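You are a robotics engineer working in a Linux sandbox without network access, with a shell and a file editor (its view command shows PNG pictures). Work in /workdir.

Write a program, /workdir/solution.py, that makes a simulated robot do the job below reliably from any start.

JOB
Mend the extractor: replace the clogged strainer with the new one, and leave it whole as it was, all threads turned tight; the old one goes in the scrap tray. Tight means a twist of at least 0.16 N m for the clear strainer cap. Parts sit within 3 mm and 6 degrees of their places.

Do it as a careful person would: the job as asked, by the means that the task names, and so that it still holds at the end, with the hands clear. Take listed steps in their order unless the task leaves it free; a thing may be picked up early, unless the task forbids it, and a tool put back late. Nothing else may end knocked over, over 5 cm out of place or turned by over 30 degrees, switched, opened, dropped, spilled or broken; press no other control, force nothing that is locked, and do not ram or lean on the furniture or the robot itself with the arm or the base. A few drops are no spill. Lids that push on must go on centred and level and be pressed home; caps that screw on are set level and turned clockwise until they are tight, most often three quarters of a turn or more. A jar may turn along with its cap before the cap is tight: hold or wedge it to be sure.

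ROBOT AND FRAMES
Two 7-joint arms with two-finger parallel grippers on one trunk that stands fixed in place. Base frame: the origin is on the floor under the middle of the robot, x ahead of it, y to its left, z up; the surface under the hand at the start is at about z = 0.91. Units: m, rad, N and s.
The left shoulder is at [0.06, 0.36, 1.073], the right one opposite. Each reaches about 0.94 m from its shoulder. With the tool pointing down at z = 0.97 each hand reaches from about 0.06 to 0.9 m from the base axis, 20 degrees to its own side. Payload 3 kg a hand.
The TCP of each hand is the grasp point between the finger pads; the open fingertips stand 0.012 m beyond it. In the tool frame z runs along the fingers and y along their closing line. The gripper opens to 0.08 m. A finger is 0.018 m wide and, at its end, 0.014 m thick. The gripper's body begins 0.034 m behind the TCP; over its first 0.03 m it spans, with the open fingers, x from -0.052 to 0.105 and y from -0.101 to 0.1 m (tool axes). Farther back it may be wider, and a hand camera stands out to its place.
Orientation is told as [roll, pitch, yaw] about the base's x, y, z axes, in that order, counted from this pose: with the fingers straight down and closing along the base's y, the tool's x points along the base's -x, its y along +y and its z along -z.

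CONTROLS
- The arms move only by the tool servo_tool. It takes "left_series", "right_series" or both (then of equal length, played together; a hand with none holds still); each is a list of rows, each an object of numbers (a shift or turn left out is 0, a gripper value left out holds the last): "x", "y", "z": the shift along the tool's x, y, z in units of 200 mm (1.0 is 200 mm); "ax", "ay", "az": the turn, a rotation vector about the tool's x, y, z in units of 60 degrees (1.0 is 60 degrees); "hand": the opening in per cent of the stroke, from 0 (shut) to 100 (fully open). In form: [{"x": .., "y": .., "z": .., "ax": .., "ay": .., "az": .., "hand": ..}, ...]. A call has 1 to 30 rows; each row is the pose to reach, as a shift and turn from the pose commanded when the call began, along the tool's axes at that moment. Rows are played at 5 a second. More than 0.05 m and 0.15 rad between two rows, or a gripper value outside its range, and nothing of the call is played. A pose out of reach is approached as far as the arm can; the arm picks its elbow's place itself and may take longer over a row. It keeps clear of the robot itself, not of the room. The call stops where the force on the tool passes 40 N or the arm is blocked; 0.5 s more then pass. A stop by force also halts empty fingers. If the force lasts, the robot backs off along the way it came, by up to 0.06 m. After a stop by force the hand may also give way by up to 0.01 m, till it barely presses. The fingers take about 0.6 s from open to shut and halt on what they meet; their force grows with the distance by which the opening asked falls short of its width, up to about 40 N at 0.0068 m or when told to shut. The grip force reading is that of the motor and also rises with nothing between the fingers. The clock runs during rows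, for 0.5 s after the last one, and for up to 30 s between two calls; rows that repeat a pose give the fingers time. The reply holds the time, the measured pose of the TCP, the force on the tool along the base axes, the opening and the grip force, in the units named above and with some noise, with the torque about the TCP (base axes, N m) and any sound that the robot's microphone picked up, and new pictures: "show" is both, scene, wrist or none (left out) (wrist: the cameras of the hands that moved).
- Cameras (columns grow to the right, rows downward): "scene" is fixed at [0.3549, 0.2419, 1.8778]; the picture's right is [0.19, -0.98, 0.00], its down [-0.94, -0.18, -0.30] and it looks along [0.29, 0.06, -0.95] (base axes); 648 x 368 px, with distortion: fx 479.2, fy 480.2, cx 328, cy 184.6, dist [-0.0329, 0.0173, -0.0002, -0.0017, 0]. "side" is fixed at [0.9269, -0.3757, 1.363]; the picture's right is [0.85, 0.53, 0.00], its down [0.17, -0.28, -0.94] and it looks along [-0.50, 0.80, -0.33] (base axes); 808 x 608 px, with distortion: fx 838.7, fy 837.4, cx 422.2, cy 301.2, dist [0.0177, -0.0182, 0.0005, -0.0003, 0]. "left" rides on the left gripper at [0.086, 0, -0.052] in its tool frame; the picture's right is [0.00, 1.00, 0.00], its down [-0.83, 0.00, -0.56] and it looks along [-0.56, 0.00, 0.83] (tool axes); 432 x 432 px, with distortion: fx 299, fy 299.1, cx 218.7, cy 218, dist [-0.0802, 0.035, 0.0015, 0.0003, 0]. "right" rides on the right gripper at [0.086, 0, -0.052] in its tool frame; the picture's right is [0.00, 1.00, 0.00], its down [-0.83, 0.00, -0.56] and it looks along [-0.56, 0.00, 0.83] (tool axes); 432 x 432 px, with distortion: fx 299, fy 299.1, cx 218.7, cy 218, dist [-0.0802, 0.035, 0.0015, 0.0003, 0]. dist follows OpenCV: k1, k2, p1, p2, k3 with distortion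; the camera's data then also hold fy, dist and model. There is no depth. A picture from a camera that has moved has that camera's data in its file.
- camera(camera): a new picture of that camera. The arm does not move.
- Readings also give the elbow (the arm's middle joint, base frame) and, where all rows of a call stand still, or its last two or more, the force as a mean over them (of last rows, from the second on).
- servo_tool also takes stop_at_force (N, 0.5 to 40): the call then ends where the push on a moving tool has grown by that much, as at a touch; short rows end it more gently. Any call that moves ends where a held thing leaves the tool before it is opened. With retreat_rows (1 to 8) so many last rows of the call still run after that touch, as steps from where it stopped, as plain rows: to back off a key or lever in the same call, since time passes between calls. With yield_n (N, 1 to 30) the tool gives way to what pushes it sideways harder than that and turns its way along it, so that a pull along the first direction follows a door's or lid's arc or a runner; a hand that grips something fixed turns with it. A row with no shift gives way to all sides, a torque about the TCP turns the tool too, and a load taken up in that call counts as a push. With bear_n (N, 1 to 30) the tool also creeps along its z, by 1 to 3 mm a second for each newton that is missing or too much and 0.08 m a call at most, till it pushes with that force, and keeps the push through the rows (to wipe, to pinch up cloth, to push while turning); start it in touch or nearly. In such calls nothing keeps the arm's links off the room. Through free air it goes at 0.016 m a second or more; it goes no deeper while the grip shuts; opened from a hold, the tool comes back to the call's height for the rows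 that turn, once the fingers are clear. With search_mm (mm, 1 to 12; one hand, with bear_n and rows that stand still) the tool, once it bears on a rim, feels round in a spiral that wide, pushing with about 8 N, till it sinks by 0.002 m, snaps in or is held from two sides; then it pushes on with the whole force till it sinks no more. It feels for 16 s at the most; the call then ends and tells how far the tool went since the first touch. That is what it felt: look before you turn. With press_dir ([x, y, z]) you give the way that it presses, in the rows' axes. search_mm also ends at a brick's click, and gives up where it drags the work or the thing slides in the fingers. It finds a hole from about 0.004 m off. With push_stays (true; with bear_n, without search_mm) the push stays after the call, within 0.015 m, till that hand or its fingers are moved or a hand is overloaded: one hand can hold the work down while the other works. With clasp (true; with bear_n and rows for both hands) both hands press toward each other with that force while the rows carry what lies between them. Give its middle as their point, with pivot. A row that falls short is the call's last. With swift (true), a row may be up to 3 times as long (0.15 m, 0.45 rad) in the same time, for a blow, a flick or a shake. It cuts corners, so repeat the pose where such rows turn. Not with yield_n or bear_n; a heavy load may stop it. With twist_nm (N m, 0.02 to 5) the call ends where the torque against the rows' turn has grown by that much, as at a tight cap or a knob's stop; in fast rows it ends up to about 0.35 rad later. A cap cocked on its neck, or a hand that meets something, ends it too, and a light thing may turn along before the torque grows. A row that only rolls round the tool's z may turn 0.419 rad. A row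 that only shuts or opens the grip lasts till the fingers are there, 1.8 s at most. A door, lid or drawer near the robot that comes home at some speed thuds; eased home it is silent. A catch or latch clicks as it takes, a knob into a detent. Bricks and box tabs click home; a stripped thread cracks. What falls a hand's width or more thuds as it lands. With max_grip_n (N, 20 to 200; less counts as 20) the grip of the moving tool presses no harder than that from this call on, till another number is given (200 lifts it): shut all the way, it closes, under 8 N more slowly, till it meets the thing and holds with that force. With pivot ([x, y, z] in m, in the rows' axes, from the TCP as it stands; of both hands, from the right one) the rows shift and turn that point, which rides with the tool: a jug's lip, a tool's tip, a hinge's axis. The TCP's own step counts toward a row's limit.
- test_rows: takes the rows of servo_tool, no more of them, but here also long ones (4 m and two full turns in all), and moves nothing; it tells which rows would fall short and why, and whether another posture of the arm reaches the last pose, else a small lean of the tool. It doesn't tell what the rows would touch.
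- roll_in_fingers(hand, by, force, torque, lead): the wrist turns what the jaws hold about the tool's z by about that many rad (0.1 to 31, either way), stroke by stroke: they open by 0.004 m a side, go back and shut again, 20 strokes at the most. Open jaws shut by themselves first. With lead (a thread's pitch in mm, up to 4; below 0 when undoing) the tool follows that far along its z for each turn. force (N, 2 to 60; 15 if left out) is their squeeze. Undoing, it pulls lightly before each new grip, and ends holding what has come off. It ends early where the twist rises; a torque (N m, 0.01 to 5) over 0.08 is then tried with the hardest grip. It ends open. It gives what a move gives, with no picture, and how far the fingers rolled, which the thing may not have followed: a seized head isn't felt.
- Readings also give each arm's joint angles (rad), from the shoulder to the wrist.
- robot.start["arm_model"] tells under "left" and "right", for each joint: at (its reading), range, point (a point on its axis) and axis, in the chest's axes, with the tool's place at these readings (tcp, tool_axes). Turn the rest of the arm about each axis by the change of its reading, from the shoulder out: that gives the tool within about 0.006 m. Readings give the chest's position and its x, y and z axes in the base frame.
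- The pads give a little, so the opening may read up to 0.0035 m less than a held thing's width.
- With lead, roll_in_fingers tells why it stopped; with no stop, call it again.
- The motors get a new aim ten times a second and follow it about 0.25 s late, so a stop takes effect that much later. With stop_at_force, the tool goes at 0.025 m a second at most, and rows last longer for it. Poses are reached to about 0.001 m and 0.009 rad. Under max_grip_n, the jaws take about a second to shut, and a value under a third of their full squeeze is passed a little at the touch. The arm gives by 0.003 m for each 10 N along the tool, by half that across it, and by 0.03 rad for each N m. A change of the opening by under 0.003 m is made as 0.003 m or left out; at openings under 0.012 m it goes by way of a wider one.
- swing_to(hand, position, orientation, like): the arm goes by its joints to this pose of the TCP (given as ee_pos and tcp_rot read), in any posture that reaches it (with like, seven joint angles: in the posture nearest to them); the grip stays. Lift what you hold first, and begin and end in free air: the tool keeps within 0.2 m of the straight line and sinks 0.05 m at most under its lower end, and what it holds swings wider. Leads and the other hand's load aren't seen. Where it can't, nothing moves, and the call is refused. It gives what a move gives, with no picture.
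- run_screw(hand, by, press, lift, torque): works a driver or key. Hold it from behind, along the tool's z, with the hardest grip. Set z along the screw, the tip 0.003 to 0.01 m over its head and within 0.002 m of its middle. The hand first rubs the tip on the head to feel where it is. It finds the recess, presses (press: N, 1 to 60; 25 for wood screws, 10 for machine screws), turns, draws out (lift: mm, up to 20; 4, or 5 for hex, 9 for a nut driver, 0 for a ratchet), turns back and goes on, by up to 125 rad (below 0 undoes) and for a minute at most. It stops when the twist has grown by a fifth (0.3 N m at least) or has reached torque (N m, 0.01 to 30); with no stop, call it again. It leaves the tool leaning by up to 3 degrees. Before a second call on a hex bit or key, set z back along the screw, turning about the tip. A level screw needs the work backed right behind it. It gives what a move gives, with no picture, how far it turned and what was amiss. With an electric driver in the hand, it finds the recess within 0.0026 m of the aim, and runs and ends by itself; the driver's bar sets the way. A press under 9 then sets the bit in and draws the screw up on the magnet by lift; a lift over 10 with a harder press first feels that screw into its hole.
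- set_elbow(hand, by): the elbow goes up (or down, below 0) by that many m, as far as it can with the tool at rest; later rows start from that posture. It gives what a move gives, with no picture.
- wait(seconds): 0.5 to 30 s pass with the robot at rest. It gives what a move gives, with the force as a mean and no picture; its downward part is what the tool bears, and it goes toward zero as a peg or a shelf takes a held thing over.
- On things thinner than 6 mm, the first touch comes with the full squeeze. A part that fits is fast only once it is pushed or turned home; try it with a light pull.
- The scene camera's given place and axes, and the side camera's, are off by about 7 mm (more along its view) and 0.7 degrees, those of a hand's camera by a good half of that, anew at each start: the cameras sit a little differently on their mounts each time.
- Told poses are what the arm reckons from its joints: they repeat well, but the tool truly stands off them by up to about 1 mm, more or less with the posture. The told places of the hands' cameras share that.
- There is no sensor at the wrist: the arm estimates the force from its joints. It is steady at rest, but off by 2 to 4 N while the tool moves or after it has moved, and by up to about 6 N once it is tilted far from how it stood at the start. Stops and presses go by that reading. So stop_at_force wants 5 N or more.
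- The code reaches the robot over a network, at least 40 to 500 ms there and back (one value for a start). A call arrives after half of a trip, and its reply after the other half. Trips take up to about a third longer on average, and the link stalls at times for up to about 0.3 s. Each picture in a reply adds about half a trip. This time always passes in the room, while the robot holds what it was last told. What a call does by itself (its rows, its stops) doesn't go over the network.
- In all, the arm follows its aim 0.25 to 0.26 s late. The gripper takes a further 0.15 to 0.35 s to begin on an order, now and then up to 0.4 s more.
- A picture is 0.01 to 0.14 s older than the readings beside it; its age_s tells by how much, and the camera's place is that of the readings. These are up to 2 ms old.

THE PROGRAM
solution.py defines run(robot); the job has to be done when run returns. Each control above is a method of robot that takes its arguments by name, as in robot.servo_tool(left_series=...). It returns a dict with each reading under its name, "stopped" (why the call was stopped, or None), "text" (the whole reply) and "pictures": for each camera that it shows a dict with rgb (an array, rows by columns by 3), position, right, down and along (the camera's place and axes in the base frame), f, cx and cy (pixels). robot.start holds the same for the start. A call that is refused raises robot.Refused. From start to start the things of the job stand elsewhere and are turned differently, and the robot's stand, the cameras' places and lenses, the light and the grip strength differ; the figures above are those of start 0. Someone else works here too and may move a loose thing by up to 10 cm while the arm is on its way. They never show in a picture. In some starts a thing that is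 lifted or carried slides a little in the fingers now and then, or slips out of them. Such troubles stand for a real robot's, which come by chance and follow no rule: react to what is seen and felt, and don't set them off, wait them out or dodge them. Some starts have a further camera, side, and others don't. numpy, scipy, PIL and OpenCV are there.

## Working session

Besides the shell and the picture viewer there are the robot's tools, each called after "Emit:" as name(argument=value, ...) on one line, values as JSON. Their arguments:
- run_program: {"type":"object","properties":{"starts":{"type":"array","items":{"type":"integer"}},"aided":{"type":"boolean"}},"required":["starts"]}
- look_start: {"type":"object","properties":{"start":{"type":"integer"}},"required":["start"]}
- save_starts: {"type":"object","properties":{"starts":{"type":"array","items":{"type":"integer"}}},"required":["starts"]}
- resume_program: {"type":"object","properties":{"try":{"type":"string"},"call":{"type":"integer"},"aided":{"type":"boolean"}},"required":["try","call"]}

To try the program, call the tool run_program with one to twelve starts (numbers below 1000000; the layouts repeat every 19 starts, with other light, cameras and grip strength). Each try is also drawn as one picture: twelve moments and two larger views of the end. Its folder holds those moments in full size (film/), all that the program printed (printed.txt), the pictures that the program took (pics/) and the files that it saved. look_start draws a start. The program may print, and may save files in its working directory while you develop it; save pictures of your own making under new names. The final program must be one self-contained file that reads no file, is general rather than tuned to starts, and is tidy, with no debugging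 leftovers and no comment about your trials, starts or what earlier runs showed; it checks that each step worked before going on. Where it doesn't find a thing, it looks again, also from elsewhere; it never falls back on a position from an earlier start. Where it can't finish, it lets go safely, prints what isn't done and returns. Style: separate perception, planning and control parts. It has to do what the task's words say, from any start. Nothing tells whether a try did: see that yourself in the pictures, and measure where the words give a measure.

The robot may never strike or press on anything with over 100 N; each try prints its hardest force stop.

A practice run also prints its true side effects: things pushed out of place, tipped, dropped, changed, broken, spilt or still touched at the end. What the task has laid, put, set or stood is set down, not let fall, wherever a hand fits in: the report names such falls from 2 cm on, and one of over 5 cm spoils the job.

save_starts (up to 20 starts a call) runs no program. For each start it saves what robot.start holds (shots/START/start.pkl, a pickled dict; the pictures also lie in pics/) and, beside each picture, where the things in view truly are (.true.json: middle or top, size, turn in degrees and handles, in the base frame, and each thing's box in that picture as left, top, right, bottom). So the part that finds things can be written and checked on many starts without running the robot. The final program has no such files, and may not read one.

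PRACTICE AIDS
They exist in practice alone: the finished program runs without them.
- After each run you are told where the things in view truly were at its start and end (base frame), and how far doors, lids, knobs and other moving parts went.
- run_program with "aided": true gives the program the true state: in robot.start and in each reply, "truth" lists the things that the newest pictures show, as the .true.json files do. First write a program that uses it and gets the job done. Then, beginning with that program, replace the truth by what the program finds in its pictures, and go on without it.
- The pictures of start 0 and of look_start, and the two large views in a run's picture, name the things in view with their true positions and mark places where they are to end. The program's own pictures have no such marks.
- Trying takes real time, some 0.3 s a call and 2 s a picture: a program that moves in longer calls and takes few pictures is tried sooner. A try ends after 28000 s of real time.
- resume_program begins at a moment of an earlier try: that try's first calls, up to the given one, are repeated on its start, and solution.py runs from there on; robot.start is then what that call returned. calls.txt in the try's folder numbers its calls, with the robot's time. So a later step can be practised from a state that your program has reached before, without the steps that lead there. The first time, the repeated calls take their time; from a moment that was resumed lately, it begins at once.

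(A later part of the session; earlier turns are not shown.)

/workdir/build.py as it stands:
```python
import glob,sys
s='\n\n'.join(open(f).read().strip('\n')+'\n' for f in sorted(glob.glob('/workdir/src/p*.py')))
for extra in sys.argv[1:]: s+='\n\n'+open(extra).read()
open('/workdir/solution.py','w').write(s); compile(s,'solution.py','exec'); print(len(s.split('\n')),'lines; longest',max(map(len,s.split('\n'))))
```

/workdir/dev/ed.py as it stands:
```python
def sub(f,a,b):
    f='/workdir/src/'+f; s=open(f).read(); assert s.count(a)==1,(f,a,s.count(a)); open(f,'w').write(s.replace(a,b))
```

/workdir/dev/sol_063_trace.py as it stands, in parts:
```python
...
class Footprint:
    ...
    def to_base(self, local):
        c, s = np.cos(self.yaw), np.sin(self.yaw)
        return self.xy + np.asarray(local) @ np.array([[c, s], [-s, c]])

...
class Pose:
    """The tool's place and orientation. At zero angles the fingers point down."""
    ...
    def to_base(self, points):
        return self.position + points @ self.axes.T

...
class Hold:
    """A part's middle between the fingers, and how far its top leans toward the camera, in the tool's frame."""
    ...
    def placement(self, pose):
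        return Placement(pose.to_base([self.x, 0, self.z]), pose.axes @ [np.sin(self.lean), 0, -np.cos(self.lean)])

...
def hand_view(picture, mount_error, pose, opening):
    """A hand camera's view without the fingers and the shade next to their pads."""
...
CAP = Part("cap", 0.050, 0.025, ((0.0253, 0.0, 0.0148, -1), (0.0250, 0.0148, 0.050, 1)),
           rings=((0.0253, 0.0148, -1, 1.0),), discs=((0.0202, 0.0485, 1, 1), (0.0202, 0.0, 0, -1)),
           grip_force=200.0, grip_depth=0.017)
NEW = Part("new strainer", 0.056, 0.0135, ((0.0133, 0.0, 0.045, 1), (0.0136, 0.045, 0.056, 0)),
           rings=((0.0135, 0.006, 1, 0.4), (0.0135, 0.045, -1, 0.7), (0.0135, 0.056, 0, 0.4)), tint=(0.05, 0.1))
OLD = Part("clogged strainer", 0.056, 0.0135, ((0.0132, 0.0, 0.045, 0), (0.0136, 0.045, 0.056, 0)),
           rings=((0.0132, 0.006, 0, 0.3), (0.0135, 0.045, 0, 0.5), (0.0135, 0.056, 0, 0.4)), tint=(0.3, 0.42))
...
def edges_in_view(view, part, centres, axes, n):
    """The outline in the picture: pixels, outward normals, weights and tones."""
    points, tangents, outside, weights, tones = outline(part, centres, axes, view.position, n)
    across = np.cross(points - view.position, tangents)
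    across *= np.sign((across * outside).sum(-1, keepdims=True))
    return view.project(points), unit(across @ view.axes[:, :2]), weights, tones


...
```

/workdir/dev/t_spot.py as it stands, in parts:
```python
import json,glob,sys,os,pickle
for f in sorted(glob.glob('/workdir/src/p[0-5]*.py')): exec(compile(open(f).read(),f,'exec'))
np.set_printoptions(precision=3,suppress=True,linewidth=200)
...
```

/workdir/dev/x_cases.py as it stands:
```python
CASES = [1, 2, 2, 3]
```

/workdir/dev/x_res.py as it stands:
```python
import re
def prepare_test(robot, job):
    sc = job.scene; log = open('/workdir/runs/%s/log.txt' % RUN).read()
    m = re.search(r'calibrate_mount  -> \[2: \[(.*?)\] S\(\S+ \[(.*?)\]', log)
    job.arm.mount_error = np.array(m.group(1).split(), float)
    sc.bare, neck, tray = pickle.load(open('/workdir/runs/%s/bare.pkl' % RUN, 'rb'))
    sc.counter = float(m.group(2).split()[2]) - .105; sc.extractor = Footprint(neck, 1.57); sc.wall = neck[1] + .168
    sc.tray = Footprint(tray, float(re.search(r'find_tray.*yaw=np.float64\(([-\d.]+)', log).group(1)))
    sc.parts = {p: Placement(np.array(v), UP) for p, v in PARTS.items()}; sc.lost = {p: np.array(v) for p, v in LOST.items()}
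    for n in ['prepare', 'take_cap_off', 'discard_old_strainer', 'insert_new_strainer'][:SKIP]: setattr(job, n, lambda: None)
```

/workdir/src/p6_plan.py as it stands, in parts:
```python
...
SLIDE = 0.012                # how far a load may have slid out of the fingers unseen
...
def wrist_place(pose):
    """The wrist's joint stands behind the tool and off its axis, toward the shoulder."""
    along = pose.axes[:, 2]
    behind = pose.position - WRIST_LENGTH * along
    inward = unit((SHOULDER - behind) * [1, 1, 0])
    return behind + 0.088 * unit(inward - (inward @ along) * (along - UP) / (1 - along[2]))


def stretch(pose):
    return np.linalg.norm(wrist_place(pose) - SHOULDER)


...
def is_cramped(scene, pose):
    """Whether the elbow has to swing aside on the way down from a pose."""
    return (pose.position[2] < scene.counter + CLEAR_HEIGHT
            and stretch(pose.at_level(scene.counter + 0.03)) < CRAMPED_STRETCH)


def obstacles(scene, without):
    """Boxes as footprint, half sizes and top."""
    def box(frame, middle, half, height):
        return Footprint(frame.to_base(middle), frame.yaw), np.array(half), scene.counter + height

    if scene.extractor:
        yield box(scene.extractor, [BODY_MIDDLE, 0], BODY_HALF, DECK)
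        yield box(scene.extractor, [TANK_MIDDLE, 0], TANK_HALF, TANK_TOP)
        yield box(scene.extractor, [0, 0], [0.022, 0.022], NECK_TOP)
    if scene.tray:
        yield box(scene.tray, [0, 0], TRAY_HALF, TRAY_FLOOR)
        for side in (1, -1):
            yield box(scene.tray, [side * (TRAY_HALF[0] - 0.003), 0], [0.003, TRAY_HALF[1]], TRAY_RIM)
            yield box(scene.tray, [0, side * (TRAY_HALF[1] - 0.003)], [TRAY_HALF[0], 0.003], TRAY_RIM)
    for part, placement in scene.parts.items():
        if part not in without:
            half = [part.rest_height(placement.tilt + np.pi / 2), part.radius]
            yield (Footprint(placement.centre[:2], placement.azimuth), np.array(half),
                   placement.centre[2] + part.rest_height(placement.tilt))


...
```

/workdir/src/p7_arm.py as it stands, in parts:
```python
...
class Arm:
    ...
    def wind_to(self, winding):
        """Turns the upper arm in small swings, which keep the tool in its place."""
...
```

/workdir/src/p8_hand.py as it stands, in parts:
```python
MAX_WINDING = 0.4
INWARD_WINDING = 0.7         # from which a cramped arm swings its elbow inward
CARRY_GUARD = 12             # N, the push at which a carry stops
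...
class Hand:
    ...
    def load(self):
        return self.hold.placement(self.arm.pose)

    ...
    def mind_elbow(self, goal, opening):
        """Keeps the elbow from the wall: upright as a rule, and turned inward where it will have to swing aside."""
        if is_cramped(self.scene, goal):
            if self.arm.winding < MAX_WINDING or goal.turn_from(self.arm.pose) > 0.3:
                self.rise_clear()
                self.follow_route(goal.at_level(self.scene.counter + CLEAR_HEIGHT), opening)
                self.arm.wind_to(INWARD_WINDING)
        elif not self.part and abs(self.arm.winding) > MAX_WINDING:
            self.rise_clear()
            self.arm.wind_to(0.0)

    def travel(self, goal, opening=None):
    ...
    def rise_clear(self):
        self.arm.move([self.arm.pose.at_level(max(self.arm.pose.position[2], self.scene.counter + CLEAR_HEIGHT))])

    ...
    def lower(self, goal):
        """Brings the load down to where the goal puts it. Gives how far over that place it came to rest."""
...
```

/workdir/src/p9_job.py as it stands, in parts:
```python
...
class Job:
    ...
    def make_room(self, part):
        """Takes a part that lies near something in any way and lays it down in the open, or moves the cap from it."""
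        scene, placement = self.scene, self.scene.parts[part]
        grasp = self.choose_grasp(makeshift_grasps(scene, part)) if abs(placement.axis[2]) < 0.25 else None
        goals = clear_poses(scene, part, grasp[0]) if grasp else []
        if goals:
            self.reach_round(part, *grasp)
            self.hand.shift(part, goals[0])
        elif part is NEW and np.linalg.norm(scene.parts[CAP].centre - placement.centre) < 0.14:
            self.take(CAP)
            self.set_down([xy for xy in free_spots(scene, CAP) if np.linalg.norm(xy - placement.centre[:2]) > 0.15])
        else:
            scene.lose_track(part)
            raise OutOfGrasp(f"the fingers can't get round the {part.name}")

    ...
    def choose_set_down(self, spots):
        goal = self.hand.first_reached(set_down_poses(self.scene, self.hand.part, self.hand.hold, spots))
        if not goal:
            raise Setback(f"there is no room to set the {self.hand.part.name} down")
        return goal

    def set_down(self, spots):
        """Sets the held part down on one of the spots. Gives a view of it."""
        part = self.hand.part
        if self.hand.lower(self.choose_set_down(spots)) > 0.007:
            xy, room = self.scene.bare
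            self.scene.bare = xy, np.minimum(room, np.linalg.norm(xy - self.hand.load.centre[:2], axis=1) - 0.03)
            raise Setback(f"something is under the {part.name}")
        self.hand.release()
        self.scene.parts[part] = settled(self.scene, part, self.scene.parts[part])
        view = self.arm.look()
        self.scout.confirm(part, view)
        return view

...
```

```bash
cd /workdir; sed -n '/grip clogged/,/release/p' runs/068_start620/log.txt | grep -E "stop|lower|first_reached|unwind" | sed 's/stopped in row/row/; s/(left hand): the force on the tool changed by as much as was asked; the commanded pose now lies on the row.s line, as far along as the tool got//' | cut -c1-140 | head -40; echo; sed -n '/FORCED DROP/,$p' runs/068_start639/log.txt | grep -v -E "find_tray|find_extr" | sed 's/stopped in row/row/; s/; the commanded pose is now the measured one//' | cut -c1-190
```

```text
 223.5 first_reached  -> P([0.3113 0.339  0.9593] y0.20 p-0.00) | P([0.4316 0.4919 1.0641] y0.91 p0.00) w 0.0265 F [-0.2 -0.8 -2.1] Tz 0.12 
 234.5   unwind [ 0.09 -1.03 -0.    2.74 -0.    1.43  0.28] -> [-0.26 -1.06  0.25  2.73  0.22  1.46  0.04] P([0.3115 0.3391 1.1294] y0.20 p-
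 235.9   unwind [-0.26 -1.06  0.25  2.73  0.22  1.46  0.04] -> [-0.56 -1.16  0.44  2.71  0.4   1.55 -0.18] P([0.3114 0.3394 1.1297] y0.20 p-
 237.3   unwind [-0.56 -1.16  0.44  2.71  0.4   1.55 -0.18] -> [-0.73 -1.24  0.53  2.7   0.5   1.62 -0.31] P([0.3116 0.3391 1.1297] y0.20 p-
 246.5 first_reached  -> P([0.3065 0.3374 0.9603] y0.20 p-0.02) | P([0.3121 0.3393 1.0029] y0.20 p-0.00) w 0.0265 F [ 0.3 -1.4 -2. ] Tz -0.0
 256.6   stop row 16  [] P([0.3156 0.339  0.9601] y0.20 p0.10) [ 0.6 -2.1 -0.2]
 257.9   stop row 3  [] P([0.3156 0.3388 0.9601] y0.20 p0.10) [ 0.3 -1.3  0. ]
 257.9 lower  -> 0.0071 | P([0.3156 0.3388 0.9601] y0.20 p0.10) w 0.0265 F [ 0.3 -1.3  0. ] Tz -0.04 hold 0.0047 0.0119 0.099 foot 0.0111 (9
 260.1 first_reached  -> P([0.3145 0.3344 0.953 ] y-0.70 p0.10) | P([0.3156 0.34   0.9601] y0.20 p0.10) w 0.0265 F [ 1.3 -1.  -0.5] Tz -0.09
 274.0 first_reached  -> P([0.3119 0.3316 0.953 ] y-1.20 p0.10) | P([0.3152 0.3338 0.9975] y-0.70 p0.10) w 0.0265 F [-1.1 -0.2 -1.2] Tz -0.1
 279.4   unwind [-0.33 -1.06  0.36  2.7   0.22  1.5  -1.37] -> [-0.5  -1.12  0.47  2.69  0.32  1.54 -1.49] P([0.3126 0.332  1.1301] y-1.20 p
 296.5   stop row 16  [] P([0.3123 0.3318 0.9602] y-1.20 p0.10) [-0.1  0.1 -0.3]
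 297.7   stop row 3  [] P([0.3123 0.3316 0.9602] y-1.20 p0.10) [-0.1 -1.2 -0.3]
 297.7 lower  -> 0.0072 | P([0.3123 0.3316 0.9602] y-1.20 p0.10) w 0.0265 F [-0.1 -1.2 -0.3] Tz 0.05 hold 0.0047 0.0119 0.099 foot 0.0112 (2
 299.9 first_reached  -> P([0.3119 0.3316 0.953 ] y-1.20 p0.10) | P([0.3123 0.3317 0.9602] y-1.20 p0.10) w 0.0265 F [-0.1 -1.  -0.5] Tz 0.04
 302.7 first_reached  -> P([0.3129 0.3357 0.953 ] y-1.20 p0.10) | P([0.3116 0.3315 0.9971] y-1.21 p0.10) w 0.0265 F [-0.5  0.5 -1.3] Tz 0.04
 312.4   stop row 16  [] P([0.3122 0.336  0.9601] y-1.20 p0.10) [-0.9 -1.5 -1.1]
 313.6   stop row 2  [] P([0.3123 0.3361 0.9601] y-1.20 p0.10) [-0.6 -1.5  0.1]
 313.6 lower  -> 0.0071 | P([0.3123 0.3361 0.9601] y-1.20 p0.10) w 0.0265 F [-0.6 -1.5  0.1] Tz 0.01 hold 0.0047 0.0119 0.099 foot 0.0111 (1
 316.0 first_reached  -> P([0.3129 0.3357 0.953 ] y-1.20 p0.10) | P([0.3123 0.3361 0.9601] y-1.20 p0.10) w 0.0265 F [-0.5 -1.4 -1.4] Tz -0.0
 318.8 first_reached  -> P([0.3158 0.3362 0.953 ] y-0.70 p0.10) | P([0.3133 0.3355 0.997 ] y-1.20 p0.10) w 0.0265 F [ 1.1 -1.4 -1.5] Tz -0.0
 340.0   stop row 16  [] P([0.3153 0.336  0.96  ] y-0.70 p0.10) [-1.  -0.4  1.6]
 341.3   stop row 3  [] P([0.3153 0.336  0.96  ] y-0.70 p0.10) [-0.5  0.6  1.4]
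 341.3 lower  -> 0.0070 | P([0.3153 0.336  0.96  ] y-0.70 p0.10) w 0.0265 F [-0.5  0.6  1.4] Tz 0.09 hold 0.0047 0.0119 0.099 foot 0.0110 (2
 343.4 first_reached  -> P([0.3158 0.3362 0.953 ] y-0.70 p0.10) | P([0.3153 0.336  0.96  ] y-0.70 p0.10) w 0.0265 F [-0.4  0.7  1.5] Tz 0.11
 346.3 first_reached  -> P([0.3126 0.3316 0.953 ] y-1.20 p0.10) | P([0.316  0.3366 0.997 ] y-0.70 p0.10) w 0.0265 F [-0.2 -0.6 -0.7] Tz 0.08
 367.7   stop row 17  [] P([0.3125 0.3316 0.9599] y-1.20 p0.10) [ 0.3 -1.3 -0.2]
 368.9   stop row 2  [] P([0.3126 0.3316 0.9599] y-1.20 p0.10) [ 0.3 -0.8 -1.8]
 368.9 lower  -> 0.0069 | P([0.3126 0.3316 0.9599] y-1.20 p0.10) w 0.0265 F [ 0.3 -0.8 -1.8] Tz 0.01 hold 0.0047 0.0119 0.099 foot 0.0109 (2

 218.3 FORCED DROP clogged strainer 0.2 P([0.4021 0.4548 1.0879] y0.73 p0.00)
 224.2 recover  -> None | P([0.4021 0.4548 1.0879] y0.73 p0.00) w 0.0503 F [ 0.7 -1.2 -1. ] Tz 0.15  (2s)
 235.1   unwind [ 0.7  -0.88 -0.78  2.44 -0.58  1.44 -1.87] -> [ 0.35 -0.69 -0.55  2.46 -0.35  1.32 -2.09] P([0.4148 0.4769 1.1307] y-2.09 p-0.01) None
 236.4   unwind [ 0.35 -0.69 -0.55  2.46 -0.35  1.32 -2.09] -> [-0.03 -0.6  -0.24  2.47 -0.14  1.26 -2.28] P([0.4148 0.477  1.1309] y-2.09 p-0.00) None
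 247.7 search_part clogged strainer -> [2: S(0.66 [0.4368 0.3968 0.9237] tilt 90 az 67) S(0.62 [0.4369 0.3969 0.9234] tilt 90 az -112)]  (10s)
 258.7   unwind [-0.74 -0.89  0.61  2.59  0.24  1.25  1.12] -> [-0.4  -0.76  0.34  2.59 -0.01  1.22  1.36] P([0.3991 0.4016 1.13  ] y1.50 p-0.25) None
 260.1   unwind [-0.4  -0.76  0.34  2.59 -0.01  1.22  1.36] -> [-0.17 -0.72  0.15  2.59 -0.16  1.24  1.49] P([0.3994 0.4012 1.1301] y1.50 p-0.25) None
 270.4   unwind [ 0.58 -0.73 -0.68  2.43 -0.45  1.34 -1.35] -> [ 0.22 -0.6  -0.4   2.45 -0.23  1.26 -1.54] P([0.4319 0.4565 1.1308] y-1.50 p-0.00) None
 271.9   unwind [ 0.22 -0.6  -0.4   2.45 -0.23  1.26 -1.54] -> [-0.09 -0.55 -0.14  2.45 -0.08  1.23 -1.69] P([0.4318 0.4561 1.1303] y-1.50 p-0.00) None
 282.0 search_part clogged strainer -> [2: S(0.67 [0.4371 0.3966 0.9237] tilt 90 az 68) S(0.63 [0.4374 0.3969 0.9235] tilt 90 az -113)]  (10s)
 282.0 first_reached  -> None | P([0.3895 0.2752 1.039 ] y1.20 p-0.50) w 0.0800 F [-0.1 -2.2  0.8] Tz -0.01  (0s)
 282.0 first_reached  -> None | P([0.3895 0.2752 1.039 ] y1.20 p-0.50) w 0.0800 F [-0.1 -2.2  0.8] Tz -0.01  (0s)
 282.0 first_reached  -> None | P([0.3895 0.2752 1.039 ] y1.20 p-0.50) w 0.0800 F [-0.1 -2.2  0.8] Tz -0.01  (0s)
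 282.0 first_reached  -> None | P([0.3895 0.2752 1.039 ] y1.20 p-0.50) w 0.0800 F [-0.1 -2.2  0.8] Tz -0.01  (0s)
 282.0 first_reached  -> None | P([0.3895 0.2752 1.039 ] y1.20 p-0.50) w 0.0800 F [-0.1 -2.2  0.8] Tz -0.01  (0s)
 282.0 first_reached  -> None | P([0.3895 0.2752 1.039 ] y1.20 p-0.50) w 0.0800 F [-0.1 -2.2  0.8] Tz -0.01  (0s)
 282.0 first_reached  -> None | P([0.3895 0.2752 1.039 ] y1.20 p-0.50) w 0.0800 F [-0.1 -2.2  0.8] Tz -0.01  (0s)
 282.0 first_reached  -> None | P([0.3895 0.2752 1.039 ] y1.20 p-0.50) w 0.0800 F [-0.1 -2.2  0.8] Tz -0.01  (0s)
 282.0 first_reached  -> None | P([0.3895 0.2752 1.039 ] y1.20 p-0.50) w 0.0800 F [-0.1 -2.2  0.8] Tz -0.01  (0s)
 282.0 first_reached  -> None | P([0.3895 0.2752 1.039 ] y1.20 p-0.50) w 0.0800 F [-0.1 -2.2  0.8] Tz -0.01  (0s)
 294.4 recover  -> None | P([0.3895 0.2752 1.039 ] y1.20 p-0.50) w 0.0800 F [-0.2 -2.2  0.8] Tz -0.03  (5s)
 296.1   unwind [-0.5  -1.05  0.81  2.61  0.22  1.23  1.19] -> [-0.24 -0.87  0.62  2.62 -0.04  1.2   1.43] P([0.3891 0.2754 1.1302] y1.20 p-0.50) None
 297.6   unwind [-0.24 -0.87  0.62  2.62 -0.04  1.2   1.43] -> [ 0.08 -0.74  0.36  2.61 -0.27  1.24  1.64] P([0.3892 0.2755 1.1302] y1.20 p-0.50) None
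 298.9   unwind [ 0.08 -0.74  0.36  2.61 -0.27  1.24  1.64] -> [ 0.32 -0.7   0.16  2.6  -0.42  1.29  1.77] P([0.3887 0.2755 1.1301] y1.21 p-0.50) None
 307.6   stop row 7 (left hand): the arm was blocked [] P([0.3167 0.3822 1.1993] y-0.33 p0.16) [-1.3 -2.3 -0.6]
 309.8 recover  -> None | P([0.3167 0.3822 1.1993] y-0.33 p0.16) w 0.0800 F [-1.4 -2.4 -0.6] Tz 0.17  (1s)
 311.9   unwind [ 0.76 -1.01 -0.47  2.42 -0.38  1.83  0.13] -> [ 0.37 -0.89 -0.26  2.44 -0.22  1.74 -0.13] P([0.3167 0.3822 1.1993] y-0.33 p0.16) None
 313.4   unwind [ 0.37 -0.89 -0.26  2.44 -0.22  1.74 -0.13] -> [ 0.14 -0.86 -0.12  2.44 -0.13  1.71 -0.26] P([0.3168 0.3825 1.1989] y-0.33 p0.16) None
 323.4   unwind [ 0.54 -0.68 -0.77  2.36 -0.47  1.33 -1.78] -> [ 0.18 -0.53 -0.49  2.38 -0.26  1.25 -1.96] P([0.4393 0.5177 1.1303] y-1.80 p0.00) None
 324.8   unwind [ 0.18 -0.53 -0.49  2.38 -0.26  1.25 -1.96] -> [-0.23 -0.47 -0.14  2.39 -0.07  1.22 -2.13] P([0.4392 0.5176 1.1301] y-1.80 p0.00) None
 335.6 fit_near flange -> S(0.91 [0.4308 0.4914 0.9905] tilt 0 az 8)  (0s)
 335.6 turn_extractor  -> Footprint(xy=array([0.4308, 0.4914]), yaw=np.float64(1.57))  (0s)
 337.1   unwind [-0.84 -0.62  0.48  2.44  0.28  1.27  0.97] -> [-0.51 -0.56  0.2   2.45  0.11  1.24  1.13] P([0.4305 0.4648 1.1294] y1.50 p0.00) None
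 348.8   unwind [ 0.36 -0.63 -0.51  2.44 -0.31  1.29 -1.48] -> [-0.04 -0.55 -0.19  2.44 -0.1   1.24 -1.66] P([0.4332 0.4572 1.1308] y-1.50 p0.00) None
 359.0 search_part clogged strainer -> [2: S(0.67 [0.4369 0.3966 0.9237] tilt 90 az 67) S(0.64 [0.4372 0.3968 0.9235] tilt 90 az -113)]  (11s)
 359.0 first_reached  -> None | P([0.3896 0.2742 1.0392] y1.20 p-0.50) w 0.0800 F [-1.2 -1.5 -1.4] Tz 0.09  (0s)
 359.0 first_reached  -> None | P([0.3896 0.2742 1.0392] y1.20 p-0.50) w 0.0800 F [-1.2 -1.5 -1.4] Tz 0.09  (0s)
 359.0 first_reached  -> None | P([0.3896 0.2742 1.0392] y1.20 p-0.50) w 0.0800 F [-1.2 -1.5 -1.4] Tz 0.09  (0s)
 359.0 first_reached  -> None | P([0.3896 0.2742 1.0392] y1.20 p-0.50) w 0.0800 F [-1.2 -1.5 -1.4] Tz 0.09  (0s)
 359.0 first_reached  -> None | P([0.3896 0.2742 1.0392] y1.20 p-0.50) w 0.0800 F [-1.2 -1.5 -1.4] Tz 0.09  (0s)
 359.0 first_reached  -> None | P([0.3896 0.2742 1.0392] y1.20 p-0.50) w 0.0800 F [-1.2 -1.5 -1.4] Tz 0.09  (0s)
 359.0 first_reached  -> None | P([0.3896 0.2742 1.0392] y1.20 p-0.50) w 0.0800 F [-1.2 -1.5 -1.4] Tz 0.09  (0s)
 359.0 first_reached  -> None | P([0.3896 0.2742 1.0392] y1.20 p-0.50) w 0.0800 F [-1.2 -1.5 -1.4] Tz 0.09  (0s)
 359.0 first_reached  -> None | P([0.3896 0.2742 1.0392] y1.20 p-0.50) w 0.0800 F [-1.2 -1.5 -1.4] Tz 0.09  (0s)
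 359.0 first_reached  -> None | P([0.3896 0.2742 1.0392] y1.20 p-0.50) w 0.0800 F [-1.2 -1.5 -1.4] Tz 0.09  (0s)
 371.9 recover  -> None | P([0.3897 0.2743 1.0392] y1.20 p-0.50) w 0.0800 F [-1.1 -1.5 -1.4] Tz 0.09  (6s)
 373.7   unwind [-0.45 -1.    0.77  2.61  0.16  1.22  1.24] -> [-0.15 -0.81  0.54  2.61 -0.12  1.21  1.5 ] P([0.3893 0.2748 1.1308] y1.21 p-0.50) None
 375.0   unwind [-0.15 -0.81  0.54  2.61 -0.12  1.21  1.5 ] -> [ 0.19 -0.71  0.26  2.59 -0.34  1.27  1.71] P([0.3896 0.2748 1.1307] y1.21 p-0.49) None
 376.4   unwind [ 0.19 -0.71  0.26  2.59 -0.34  1.27  1.71] -> [ 0.38 -0.68  0.11  2.58 -0.44  1.31  1.8 ] P([0.3896 0.2747 1.1312] y1.21 p-0.50) None
 383.2   unwind [ 0.78 -1.04 -0.41  2.36 -0.26  1.94  0.51] -> [ 0.42 -0.94 -0.24  2.37 -0.14  1.89  0.26] P([0.2835 0.3614 1.2304] y0.00 p0.20) None
 388.2   stop row 16 (left hand): the arm was blocked (forearm on something outside) [] P([0.4099 0.4425 1.1098] y-1.27 p0.03) [-0.7 -2.8 -1.2]
 390.3 recover  -> None | P([0.4099 0.4424 1.1097] y-1.27 p0.03) w 0.0800 F [-0.8 -2.7 -1.2] Tz -0.05  (1s)
 392.6   unwind [ 0.78 -0.93 -0.76  2.47 -0.61  1.49 -0.92] -> [ 0.43 -0.74 -0.52  2.49 -0.38  1.35 -1.15] P([0.409  0.4428 1.1303] y-1.27 p0.03) None
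 394.0   unwind [ 0.43 -0.74 -0.52  2.49 -0.38  1.35 -1.15] -> [ 0.03 -0.64 -0.21  2.51 -0.16  1.28 -1.36] P([0.409  0.4426 1.1305] y-1.27 p0.03) None
 405.9   unwind [ 0.18 -0.53 -0.48  2.38 -0.24  1.25 -1.96] -> [-0.22 -0.47 -0.14  2.39 -0.07  1.22 -2.12] P([0.4397 0.513  1.1308] y-1.80 p-0.00) None
 416.6 fit_near flange -> S(0.91 [0.4308 0.4914 0.9907] tilt 0 az -10)  (0s)
 416.6 turn_extractor  -> Footprint(xy=array([0.4308, 0.4914]), yaw=np.float64(1.57))  (0s)
 417.9 elbow-wall, j1, j3, j7: min [-0.4723 -0.845  -0.808  -1.967 ] max [-0.1034  0.787   0.965   1.37  ]
 417.9 end 325s real
```

```bash
cd /workdir && grep -E "fit_held clogged|check_hold" runs/068_start620/log.txt | sed -n 2,9p | cut -c1-170; awk '$2>245 && $2<252' runs/068_start620/calls.txt | grep camera; grep -n "HELD_FREEDOM" src/*.py | head -2
```

```text
 246.5 fit_held clogged strainer -> S(0.49 [0.3152 0.3401 0.9841] tilt 1 az 23)  (1s)
 246.5 check_hold  -> view | P([0.3121 0.3393 1.0029] y0.20 p-0.00) w 0.0265 F [ 0.3 -1.4 -2. ] Tz -0.08 hold -0.0031 0.0188 -0.022 foot 0.0465 (1s)
 249.4 fit_held clogged strainer -> S(0.50 [0.3019 0.3368 0.9826] tilt 7 az -168)  (1s)
 249.4 check_hold  -> view | P([0.3063 0.3377 0.9946] y0.21 p-0.02) w 0.0265 F [-0.7 -1.9 -1.9] Tz -0.08 hold 0.0047 0.0119 0.099 foot 0.0450 (1s)
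 274.0 fit_held clogged strainer -> S(0.49 [0.3112 0.3381 0.9858] tilt 0 az -18)  (1s)
 274.0 check_hold  -> view | P([0.3152 0.3338 0.9975] y-0.70 p0.10) w 0.0265 F [-1.1 -0.2 -1.2] Tz -0.17 hold 0.0047 0.0119 0.099 foot 0.0485 (1s)
 289.5 fit_held clogged strainer -> S(0.48 [0.3099 0.3379 0.9747] tilt 0 az 1)  (1s)
 289.5 check_hold  -> view | P([0.3116 0.3318 0.9863] y-1.20 p0.09) w 0.0265 F [ 0.7 -1.7 -0.3] Tz 0.03 hold 0.0047 0.0119 0.099 foot 0.0373 (1s)
124 246.8 s camera
127 249.6 s camera
src/p4_find.py:7:HELD_FREEDOM = np.array([0.002, 0.0003, 0.002, 0.005, 0.06, 0.005])
src/p4_find.py:69:                        np.array([p.axis for p in placements]), HELD_FREEDOM, pose.axes)
```

```bash
cd /workdir && python3 - <<'EOF'
import json,glob
for f in sorted(glob.glob('/workdir/src/p[0-5]*.py')): exec(compile(open(f).read(),f,'exec'))
ims=[]
for k,pose,holds in ((124,Pose(np.array([0.3121,0.3393,1.0029]),.2,0),[(-.0031,.0188,-.022),(0,.0175,0)]),(127,Pose(np.array([0.3063,0.3377,0.9946]),.21,-.02),[(.0047,.0119,.099),(0,.0175,0)])):
    f='/workdir/runs/068_start620/pics/%03d_left'%k; d=json.load(open(f+'.json')); d['rgb']=cv2.imread(f+'.png')[...,::-1]
    import re; m=np.array(re.search(r'calibrate_mount  -> \[2: \[(.*?)\]',open('/workdir/runs/068_start620/log.txt').read()).group(1).split(),float)
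    v=hand_view(d,m,pose,.0265); S=3
    ims.append(cv2.resize(v.rgb,None,fx=S,fy=S,interpolation=cv2.INTER_CUBIC)[560:1150,480:830].copy())
    im=cv2.resize(v.rgb,None,fx=S,fy=S,interpolation=cv2.INTER_CUBIC)
    for h,col in zip(holds,((255,255,0),(0,255,255))):
        p=Hold(*h).placement(pose); px,nm,w,t=edges_in_view(v,OLD,p.centre[None],p.axis[None],20)
        for q,ww in zip(px[0],w[0]):
            if ww>0: cv2.circle(im,tuple(np.round((q+.5)*S-.5).astype(int).tolist()),1,col,-1)
    ims.append(im[560:1150,480:830])
cv2.imwrite('v/a.png',np.hstack(ims)[...,::-1])
EOF
```

```text
Traceback (most recent call last):
  File "<stdin>", line 5, in <module>
FileNotFoundError: [Errno 2] No such file or directory: '/workdir/runs/068_start620/pics/124_left.json'
```

View /workdir/v/a.png

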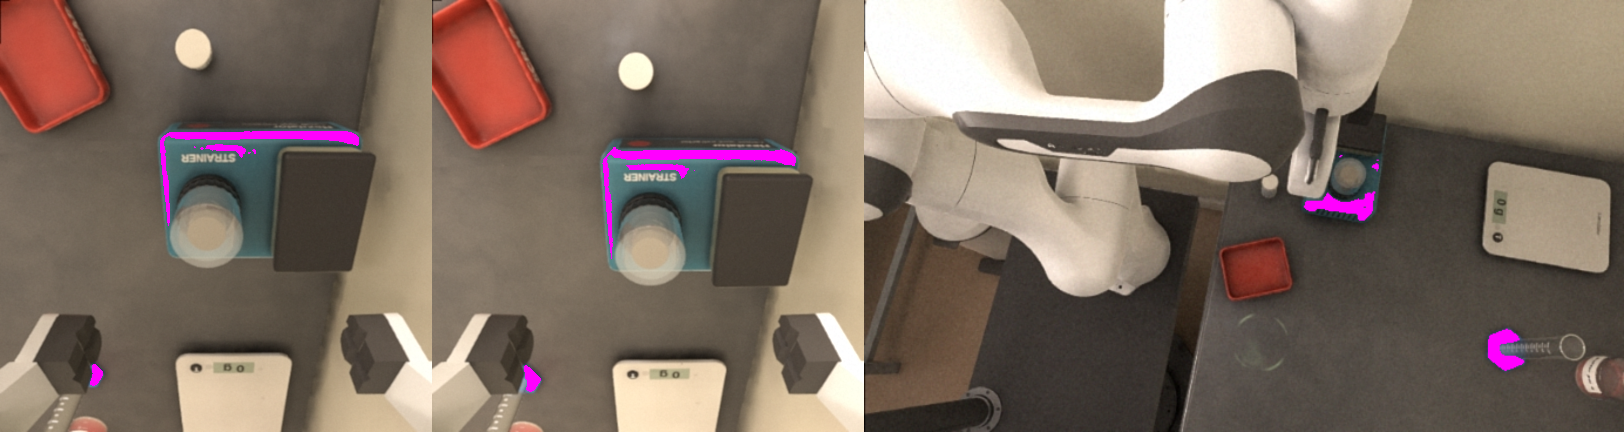

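```bash
cd /workdir && cat > dev/t_620.py <<'EOF'
import json,glob,re
for f in sorted(glob.glob('/workdir/src/p[0-5]*.py')): exec(compile(open(f).read(),f,'exec'))
ims=[]; fs=sorted(glob.glob('/workdir/runs/068_start620/pics/*_left.json'))
for pose,holds in ((Pose(np.array([0.3121,0.3393,1.0029]),.2,0),[(-.0031,.0188,-.022),(0,.0175,0)]),(Pose(np.array([0.3063,0.3377,0.9946]),.21,-.02),[(.0047,.0119,.099),(0,.0175,0)])):
    f=min(fs,key=lambda f:np.linalg.norm(json.load(open(f))['position']-pose.to_base(np.array([.086,0,-.052])))); print(f)
    d=json.load(open(f)); d['rgb']=cv2.imread(f[:-5]+'.png')[...,::-1]
    m=np.array(re.search(r'calibrate_mount  -> \[2: \[(.*?)\]',open('/workdir/runs/068_start620/log.txt').read()).group(1).split(),float)
    v=hand_view(d,m,pose,.0265); S=3
    ims.append(cv2.resize(v.rgb,None,fx=S,fy=S,interpolation=cv2.INTER_CUBIC)[560:1250,480:830].copy())
    im=cv2.resize(v.rgb,None,fx=S,fy=S,interpolation=cv2.INTER_CUBIC)
    for h,col in zip(holds,((255,255,0),(0,255,255))):
        p=Hold(*h).placement(pose); px,nm,w,t=edges_in_view(v,OLD,p.centre[None],p.axis[None],20)
        for q,ww in zip(px[0],w[0]):
            if ww>0: cv2.circle(im,tuple(np.round((q+.5)*S-.5).astype(int).tolist()),1,col,-1)
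    ims.append(im[560:1250,480:830])
cv2.imwrite('v/b.png',np.hstack(ims)[...,::-1])
EOF
python3 dev/t_620.py
```

```text
/workdir/runs/068_start620/pics/151_left.json
/workdir/runs/068_start620/pics/155_left.json
```

View /workdir/v/b.png

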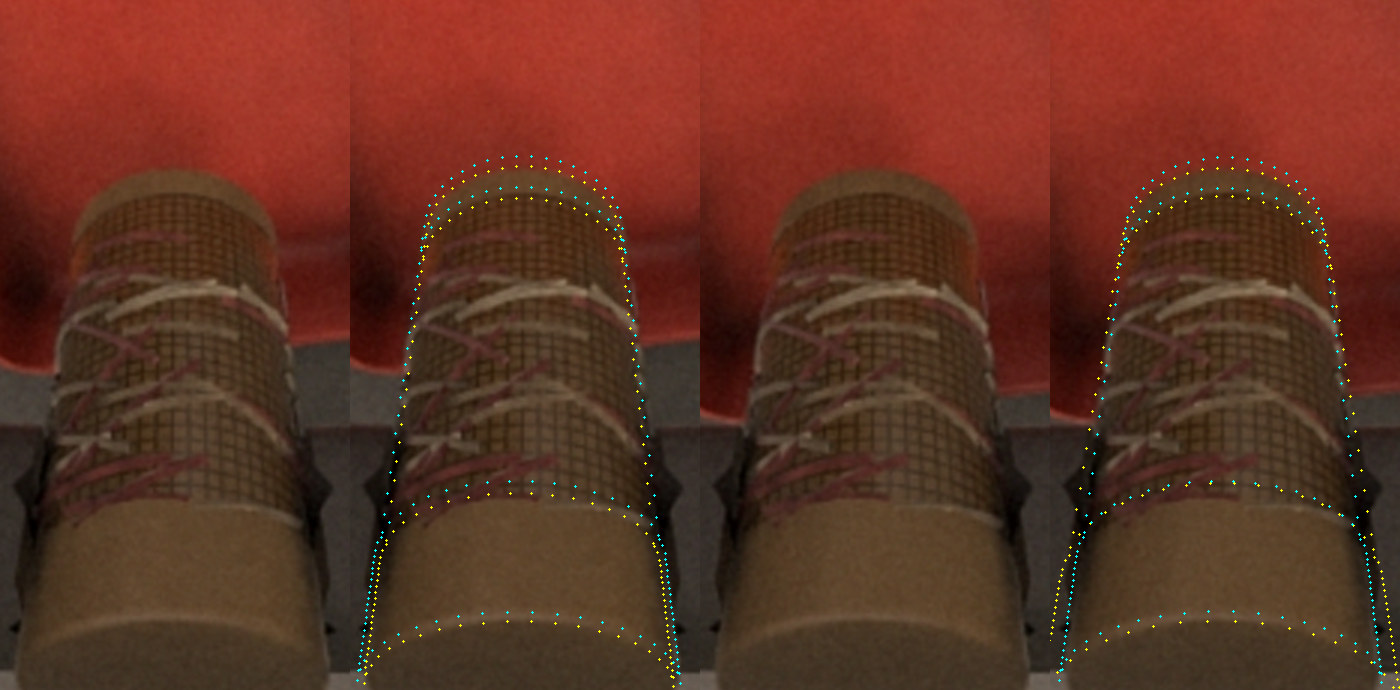

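```bash
cd /workdir && python3 - <<'EOF'
import sys; sys.path.insert(0,'dev')
from ed import sub
sub('p9_job.py','if self.hand.lower(self.choose_set_down(spots)) > 0.007:','if self.hand.lower(self.choose_set_down(spots)) > SLIDE:')
sub('p9_job.py','elif part is NEW and np.linalg.norm','elif part is not CAP and np.linalg.norm')
sub('p8_hand.py','''MAX_WINDING = 0.4
''','''SAFE_WINDINGS = (-0.4, 0.9)
''')
sub('p8_hand.py','''upright as a rule, and turned inward where it will have to swing aside.''','''near upright as a rule, and turned inward where it has to swing aside.''')
sub('p8_hand.py','if self.arm.winding < MAX_WINDING or goal','if self.arm.winding < INWARD_WINDING / 2 or goal')
sub('p8_hand.py','''        elif not self.part and abs(self.arm.winding) > MAX_WINDING:
            self.rise_clear()
            self.arm.wind_to(0.0)
''','''        elif not self.part and not SAFE_WINDINGS[0] < self.arm.winding < SAFE_WINDINGS[1]:
            self.rise_clear()
            self.arm.wind_to(np.mean(SAFE_WINDINGS))
''')
EOF
cat > dev/x_par.py <<'EOF'
RUN='068_start639'; SKIP=2; PARTS={NEW:[.309,.481,.938],CAP:[.463,.363,.935]}; LOST={OLD:[.402,.455,1.07]}
EOF
awk '$2>217 && $2<226' runs/068_start639/calls.txt; python3 build.py dev/trace.py dev/x_par.py dev/x_res.py; grep -n "unwind\|taken" src/*.py | cut -c1-140
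```

```text
120 218.3 s servo_tool
121 220.5 s servo_tool
122 222.6 s wait
123 224.2 s servo_tool
124 224.3 s test_rows
1941 lines; longest 235
src/p0_head.py:148:    taken: list = field(default_factory=list)           # the axes of parts as they were picked up
src/p6_plan.py:316:    tried = sum(placement.axis @ axis > 0.85 for axis in scene.taken)
src/p6_plan.py:321:    """Poses that leave a lying part, taken in this makeshift pose, where it can be taken properly."""
src/p9_job.py:205:        self.scene.taken.append(self.hand.load.axis)
src/p9_job.py:242:            raise Setback(f"the {part.name} has to be taken anew")
```

Emit:
resume_program(try="068_start639", call=123)

```text
start 639: the program ran to its end; ended at 678 s after 205 calls; force stops 0; side effects: none; picture: runs/069_start639/film.png
truly, at the start (base frame, m): strainer middle [0.309, 0.481, 0.938], turned 180.0 degrees; clear strainer cap middle [0.43, 0.492, 1.02], turned -90.0 degrees; clogged strainer middle [0.43, 0.492, 1.013], turned -90.0 degrees; scrap top [0.311, 0.337, 0.914], turned -158.0 degrees; extractor middle [0.43, 0.535, 0.964], turned -90.0 degrees; dirty beaker middle [0.58, 0.01, 0.946], turned -30.0 degrees; scrap tray middle [0.311, 0.337, 0.922], turned -158.0 degrees; medium measuring cylinder middle [0.75, 0.28, 1.01], turned -90.0 degrees
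truly, at the end (base frame, m): strainer middle [0.431, 0.491, 1.013], turned -180.0 degrees; clear strainer cap middle [0.43, 0.492, 1.02], turned 66.0 degrees; clogged strainer middle [0.312, 0.337, 0.928], turned 22.0 degrees; scrap top [0.312, 0.336, 0.914], turned -158.0 degrees; extractor middle [0.43, 0.535, 0.964], turned -90.0 degrees; scrap tray middle [0.312, 0.336, 0.922], turned -158.0 degrees; kitchen scale tare button middle [0.714, 0.465, 0.929], slid to -0.0 (shut 0.0, open 0.002); kitchen scale middle [0.8, 0.52, 0.919], turned -90.0 degrees
truly, parts that move: kitchen scale tare button slides from 0 (shut) to 2 (open) mm: -0 at the start, -0 to -0 on the way, -0 at the end; top wide drawer slides from 0 (shut) to 420 (open) mm: 0 at the start, 0 to 0 on the way, 0 at the end
Setback: room had to be made round the clogged strainer.
The extractor is mended.
```

```bash
cd /workdir; grep -E "unwind|elbow-wall|SETBACK|stop .*blocked" runs/069_start639/log.txt | cut -c1-150; ls runs | tail -4; tail -3 solution.py | cut -c1-120
```

```text
 235.2   unwind [ 0.7  -0.88 -0.78  2.44 -0.58  1.44 -1.88] -> [ 0.35 -0.7  -0.55  2.46 -0.35  1.31 -2.1 ] P([0.4155 0.4767 1.1306] y-2.10 p0.00) None
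 236.6   unwind [ 0.35 -0.7  -0.55  2.46 -0.35  1.31 -2.1 ] -> [-0.04 -0.6  -0.24  2.48 -0.14  1.25 -2.29] P([0.4154 0.4769 1.1303] y-2.10 p0.00) None
 238.0   unwind [-0.04 -0.6  -0.24  2.48 -0.14  1.25 -2.29] -> [-0.4  -0.58  0.07  2.48  0.04  1.24 -2.46] P([0.4154 0.4768 1.1306] y-2.10 p0.00) None
 294.7   unwind [-0.74 -1.31  0.94  2.58  0.5   1.34  0.92] -> [-0.5  -1.04  0.8   2.61  0.21  1.23  1.19] P([0.3894 0.2749 1.1301] y1.20 p-0.50) None
 295.9   unwind [-0.5  -1.04  0.8   2.61  0.21  1.23  1.19] -> [-0.24 -0.86  0.61  2.61 -0.04  1.21  1.43] P([0.3891 0.2751 1.1301] y1.20 p-0.50) None
 297.2   unwind [-0.24 -0.86  0.61  2.61 -0.04  1.21  1.43] -> [-0.01 -0.76  0.44  2.6  -0.22  1.23  1.58] P([0.3892 0.2747 1.1302] y1.20 p-0.50) None
 346.6   unwind [ 0.29  0.14 -0.5   1.72  0.06  1.5  -0.03] -> [-0.16  0.12 -0.02  1.73  0.    1.5   0.02] P([0.6071 0.4596 1.1309] y0.20 p0.20) None
 348.2   unwind [-0.16  0.12 -0.02  1.73  0.    1.5   0.02] -> [-0.3   0.12  0.13  1.73 -0.01  1.5   0.03] P([0.6069 0.4596 1.1311] y0.20 p0.20) None
 441.2   unwind [-0.54 -1.    0.05  2.74  0.08  1.31 -0.32] -> [-0.92 -1.07  0.33  2.73  0.35  1.38 -0.6 ] P([0.3094 0.4808 1.131 ] y0.20 p-0.10) None
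 442.6   unwind [-0.92 -1.07  0.33  2.73  0.35  1.38 -0.6 ] -> [-1.15 -1.15  0.48  2.71  0.5   1.47 -0.76] P([0.3095 0.4808 1.1312] y0.20 p-0.10) None
 488.0   unwind [-1.45 -0.96  0.84  2.45  0.73  1.41 -0.76] -> [-1.1  -0.73  0.62  2.48  0.47  1.23 -0.53] P([0.4303 0.4909 1.1301] y0.20 p-0.10) None
 489.4   unwind [-1.1  -0.73  0.62  2.48  0.47  1.23 -0.53] -> [-0.78 -0.62  0.37  2.5   0.27  1.15 -0.36] P([0.4304 0.4908 1.1301] y0.20 p-0.10) None
 677.8 elbow-wall, j1, j3, j7: min [-0.5785 -1.454  -0.806  -2.398 ] max [-0.1202  0.696   1.14    0.981 ]
068_start620
068_start639
068_start658
069_start639
    sc.tray = Footprint(tray, float(re.search(r'find_tray.*yaw=np.float64\(([-\d.]+)', log).group(1)))
    sc.parts = {p: Placement(np.array(v), UP) for p, v in PARTS.items()}; sc.lost = {p: np.array(v) for p, v in LOST.ite
    for n in ['prepare', 'take_cap_off', 'discard_old_strainer', 'insert_new_strainer'][:SKIP]: setattr(job, n, lambda: 
```

```bash
cd /workdir && python3 - <<'EOF'
import sys; sys.path.insert(0,'dev')
from ed import sub
sub('p6_plan.py','''def obstacles(scene, without):''','''def drift_to_wall(start, goal):
    """About how far the upper arm turns its elbow toward the wall while the tool turns clockwise."""
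    return 0.11 * max(start.yaw - goal.yaw, 0) / stretch(goal)


def obstacles(scene, without):''')
sub('p8_hand.py','''        if is_cramped(self.scene, goal):
            if self.arm.winding < INWARD_WINDING / 2 or goal''','''        winding, drift = self.arm.winding, drift_to_wall(self.arm.pose, goal)
        if is_cramped(self.scene, goal):
            if winding < INWARD_WINDING / 2 or goal''')
sub('p8_hand.py','''        elif not self.part and not SAFE_WINDINGS[0] < self.arm.winding < SAFE_WINDINGS[1]:
            self.rise_clear()
            self.arm.wind_to(np.mean(SAFE_WINDINGS))
''','''        elif not self.part and not SAFE_WINDINGS[0] + drift < winding < SAFE_WINDINGS[1]:
            self.rise_clear()
            self.arm.wind_to(min(np.mean(SAFE_WINDINGS) + drift / 2, SAFE_WINDINGS[1]))
''')
EOF
sed -n '/def mind_elbow/,/def rise_clear/p' src/p8_hand.py; python3 build.py dev/trace.py dev/x_cases.py dev/x_drop1.py
```

```text
    def mind_elbow(self, goal, opening):
        """Keeps the elbow from the wall: near upright as a rule, and turned inward where it has to swing aside."""
        winding, drift = self.arm.winding, drift_to_wall(self.arm.pose, goal)
        if is_cramped(self.scene, goal):
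            if winding < INWARD_WINDING / 2 or goal.turn_from(self.arm.pose) > 0.3:
                self.rise_clear()
                self.follow_route(goal.at_level(self.scene.counter + CLEAR_HEIGHT), opening)
                self.arm.wind_to(INWARD_WINDING)
        elif not self.part and not SAFE_WINDINGS[0] + drift < winding < SAFE_WINDINGS[1]:
            self.rise_clear()
            self.arm.wind_to(min(np.mean(SAFE_WINDINGS) + drift / 2, SAFE_WINDINGS[1]))

    def travel(self, goal, opening=None):
        self.mind_elbow(goal, opening)
        self.follow_route(goal, opening)

    def follow_route(self, goal, opening):
        """A load is carried low, and stops at a light touch."""
        try:
            if self.part:
                self.arm.move(sagged(self.scene, self.route_to(goal), self.points()), stop_at_force=CARRY_GUARD)
            else:
                self.arm.move(self.route_to(goal, opening), opening)
        except Bump:
            self.barred.append(goal)
            raise

    def rise_clear(self):
1974 lines; longest 235
```

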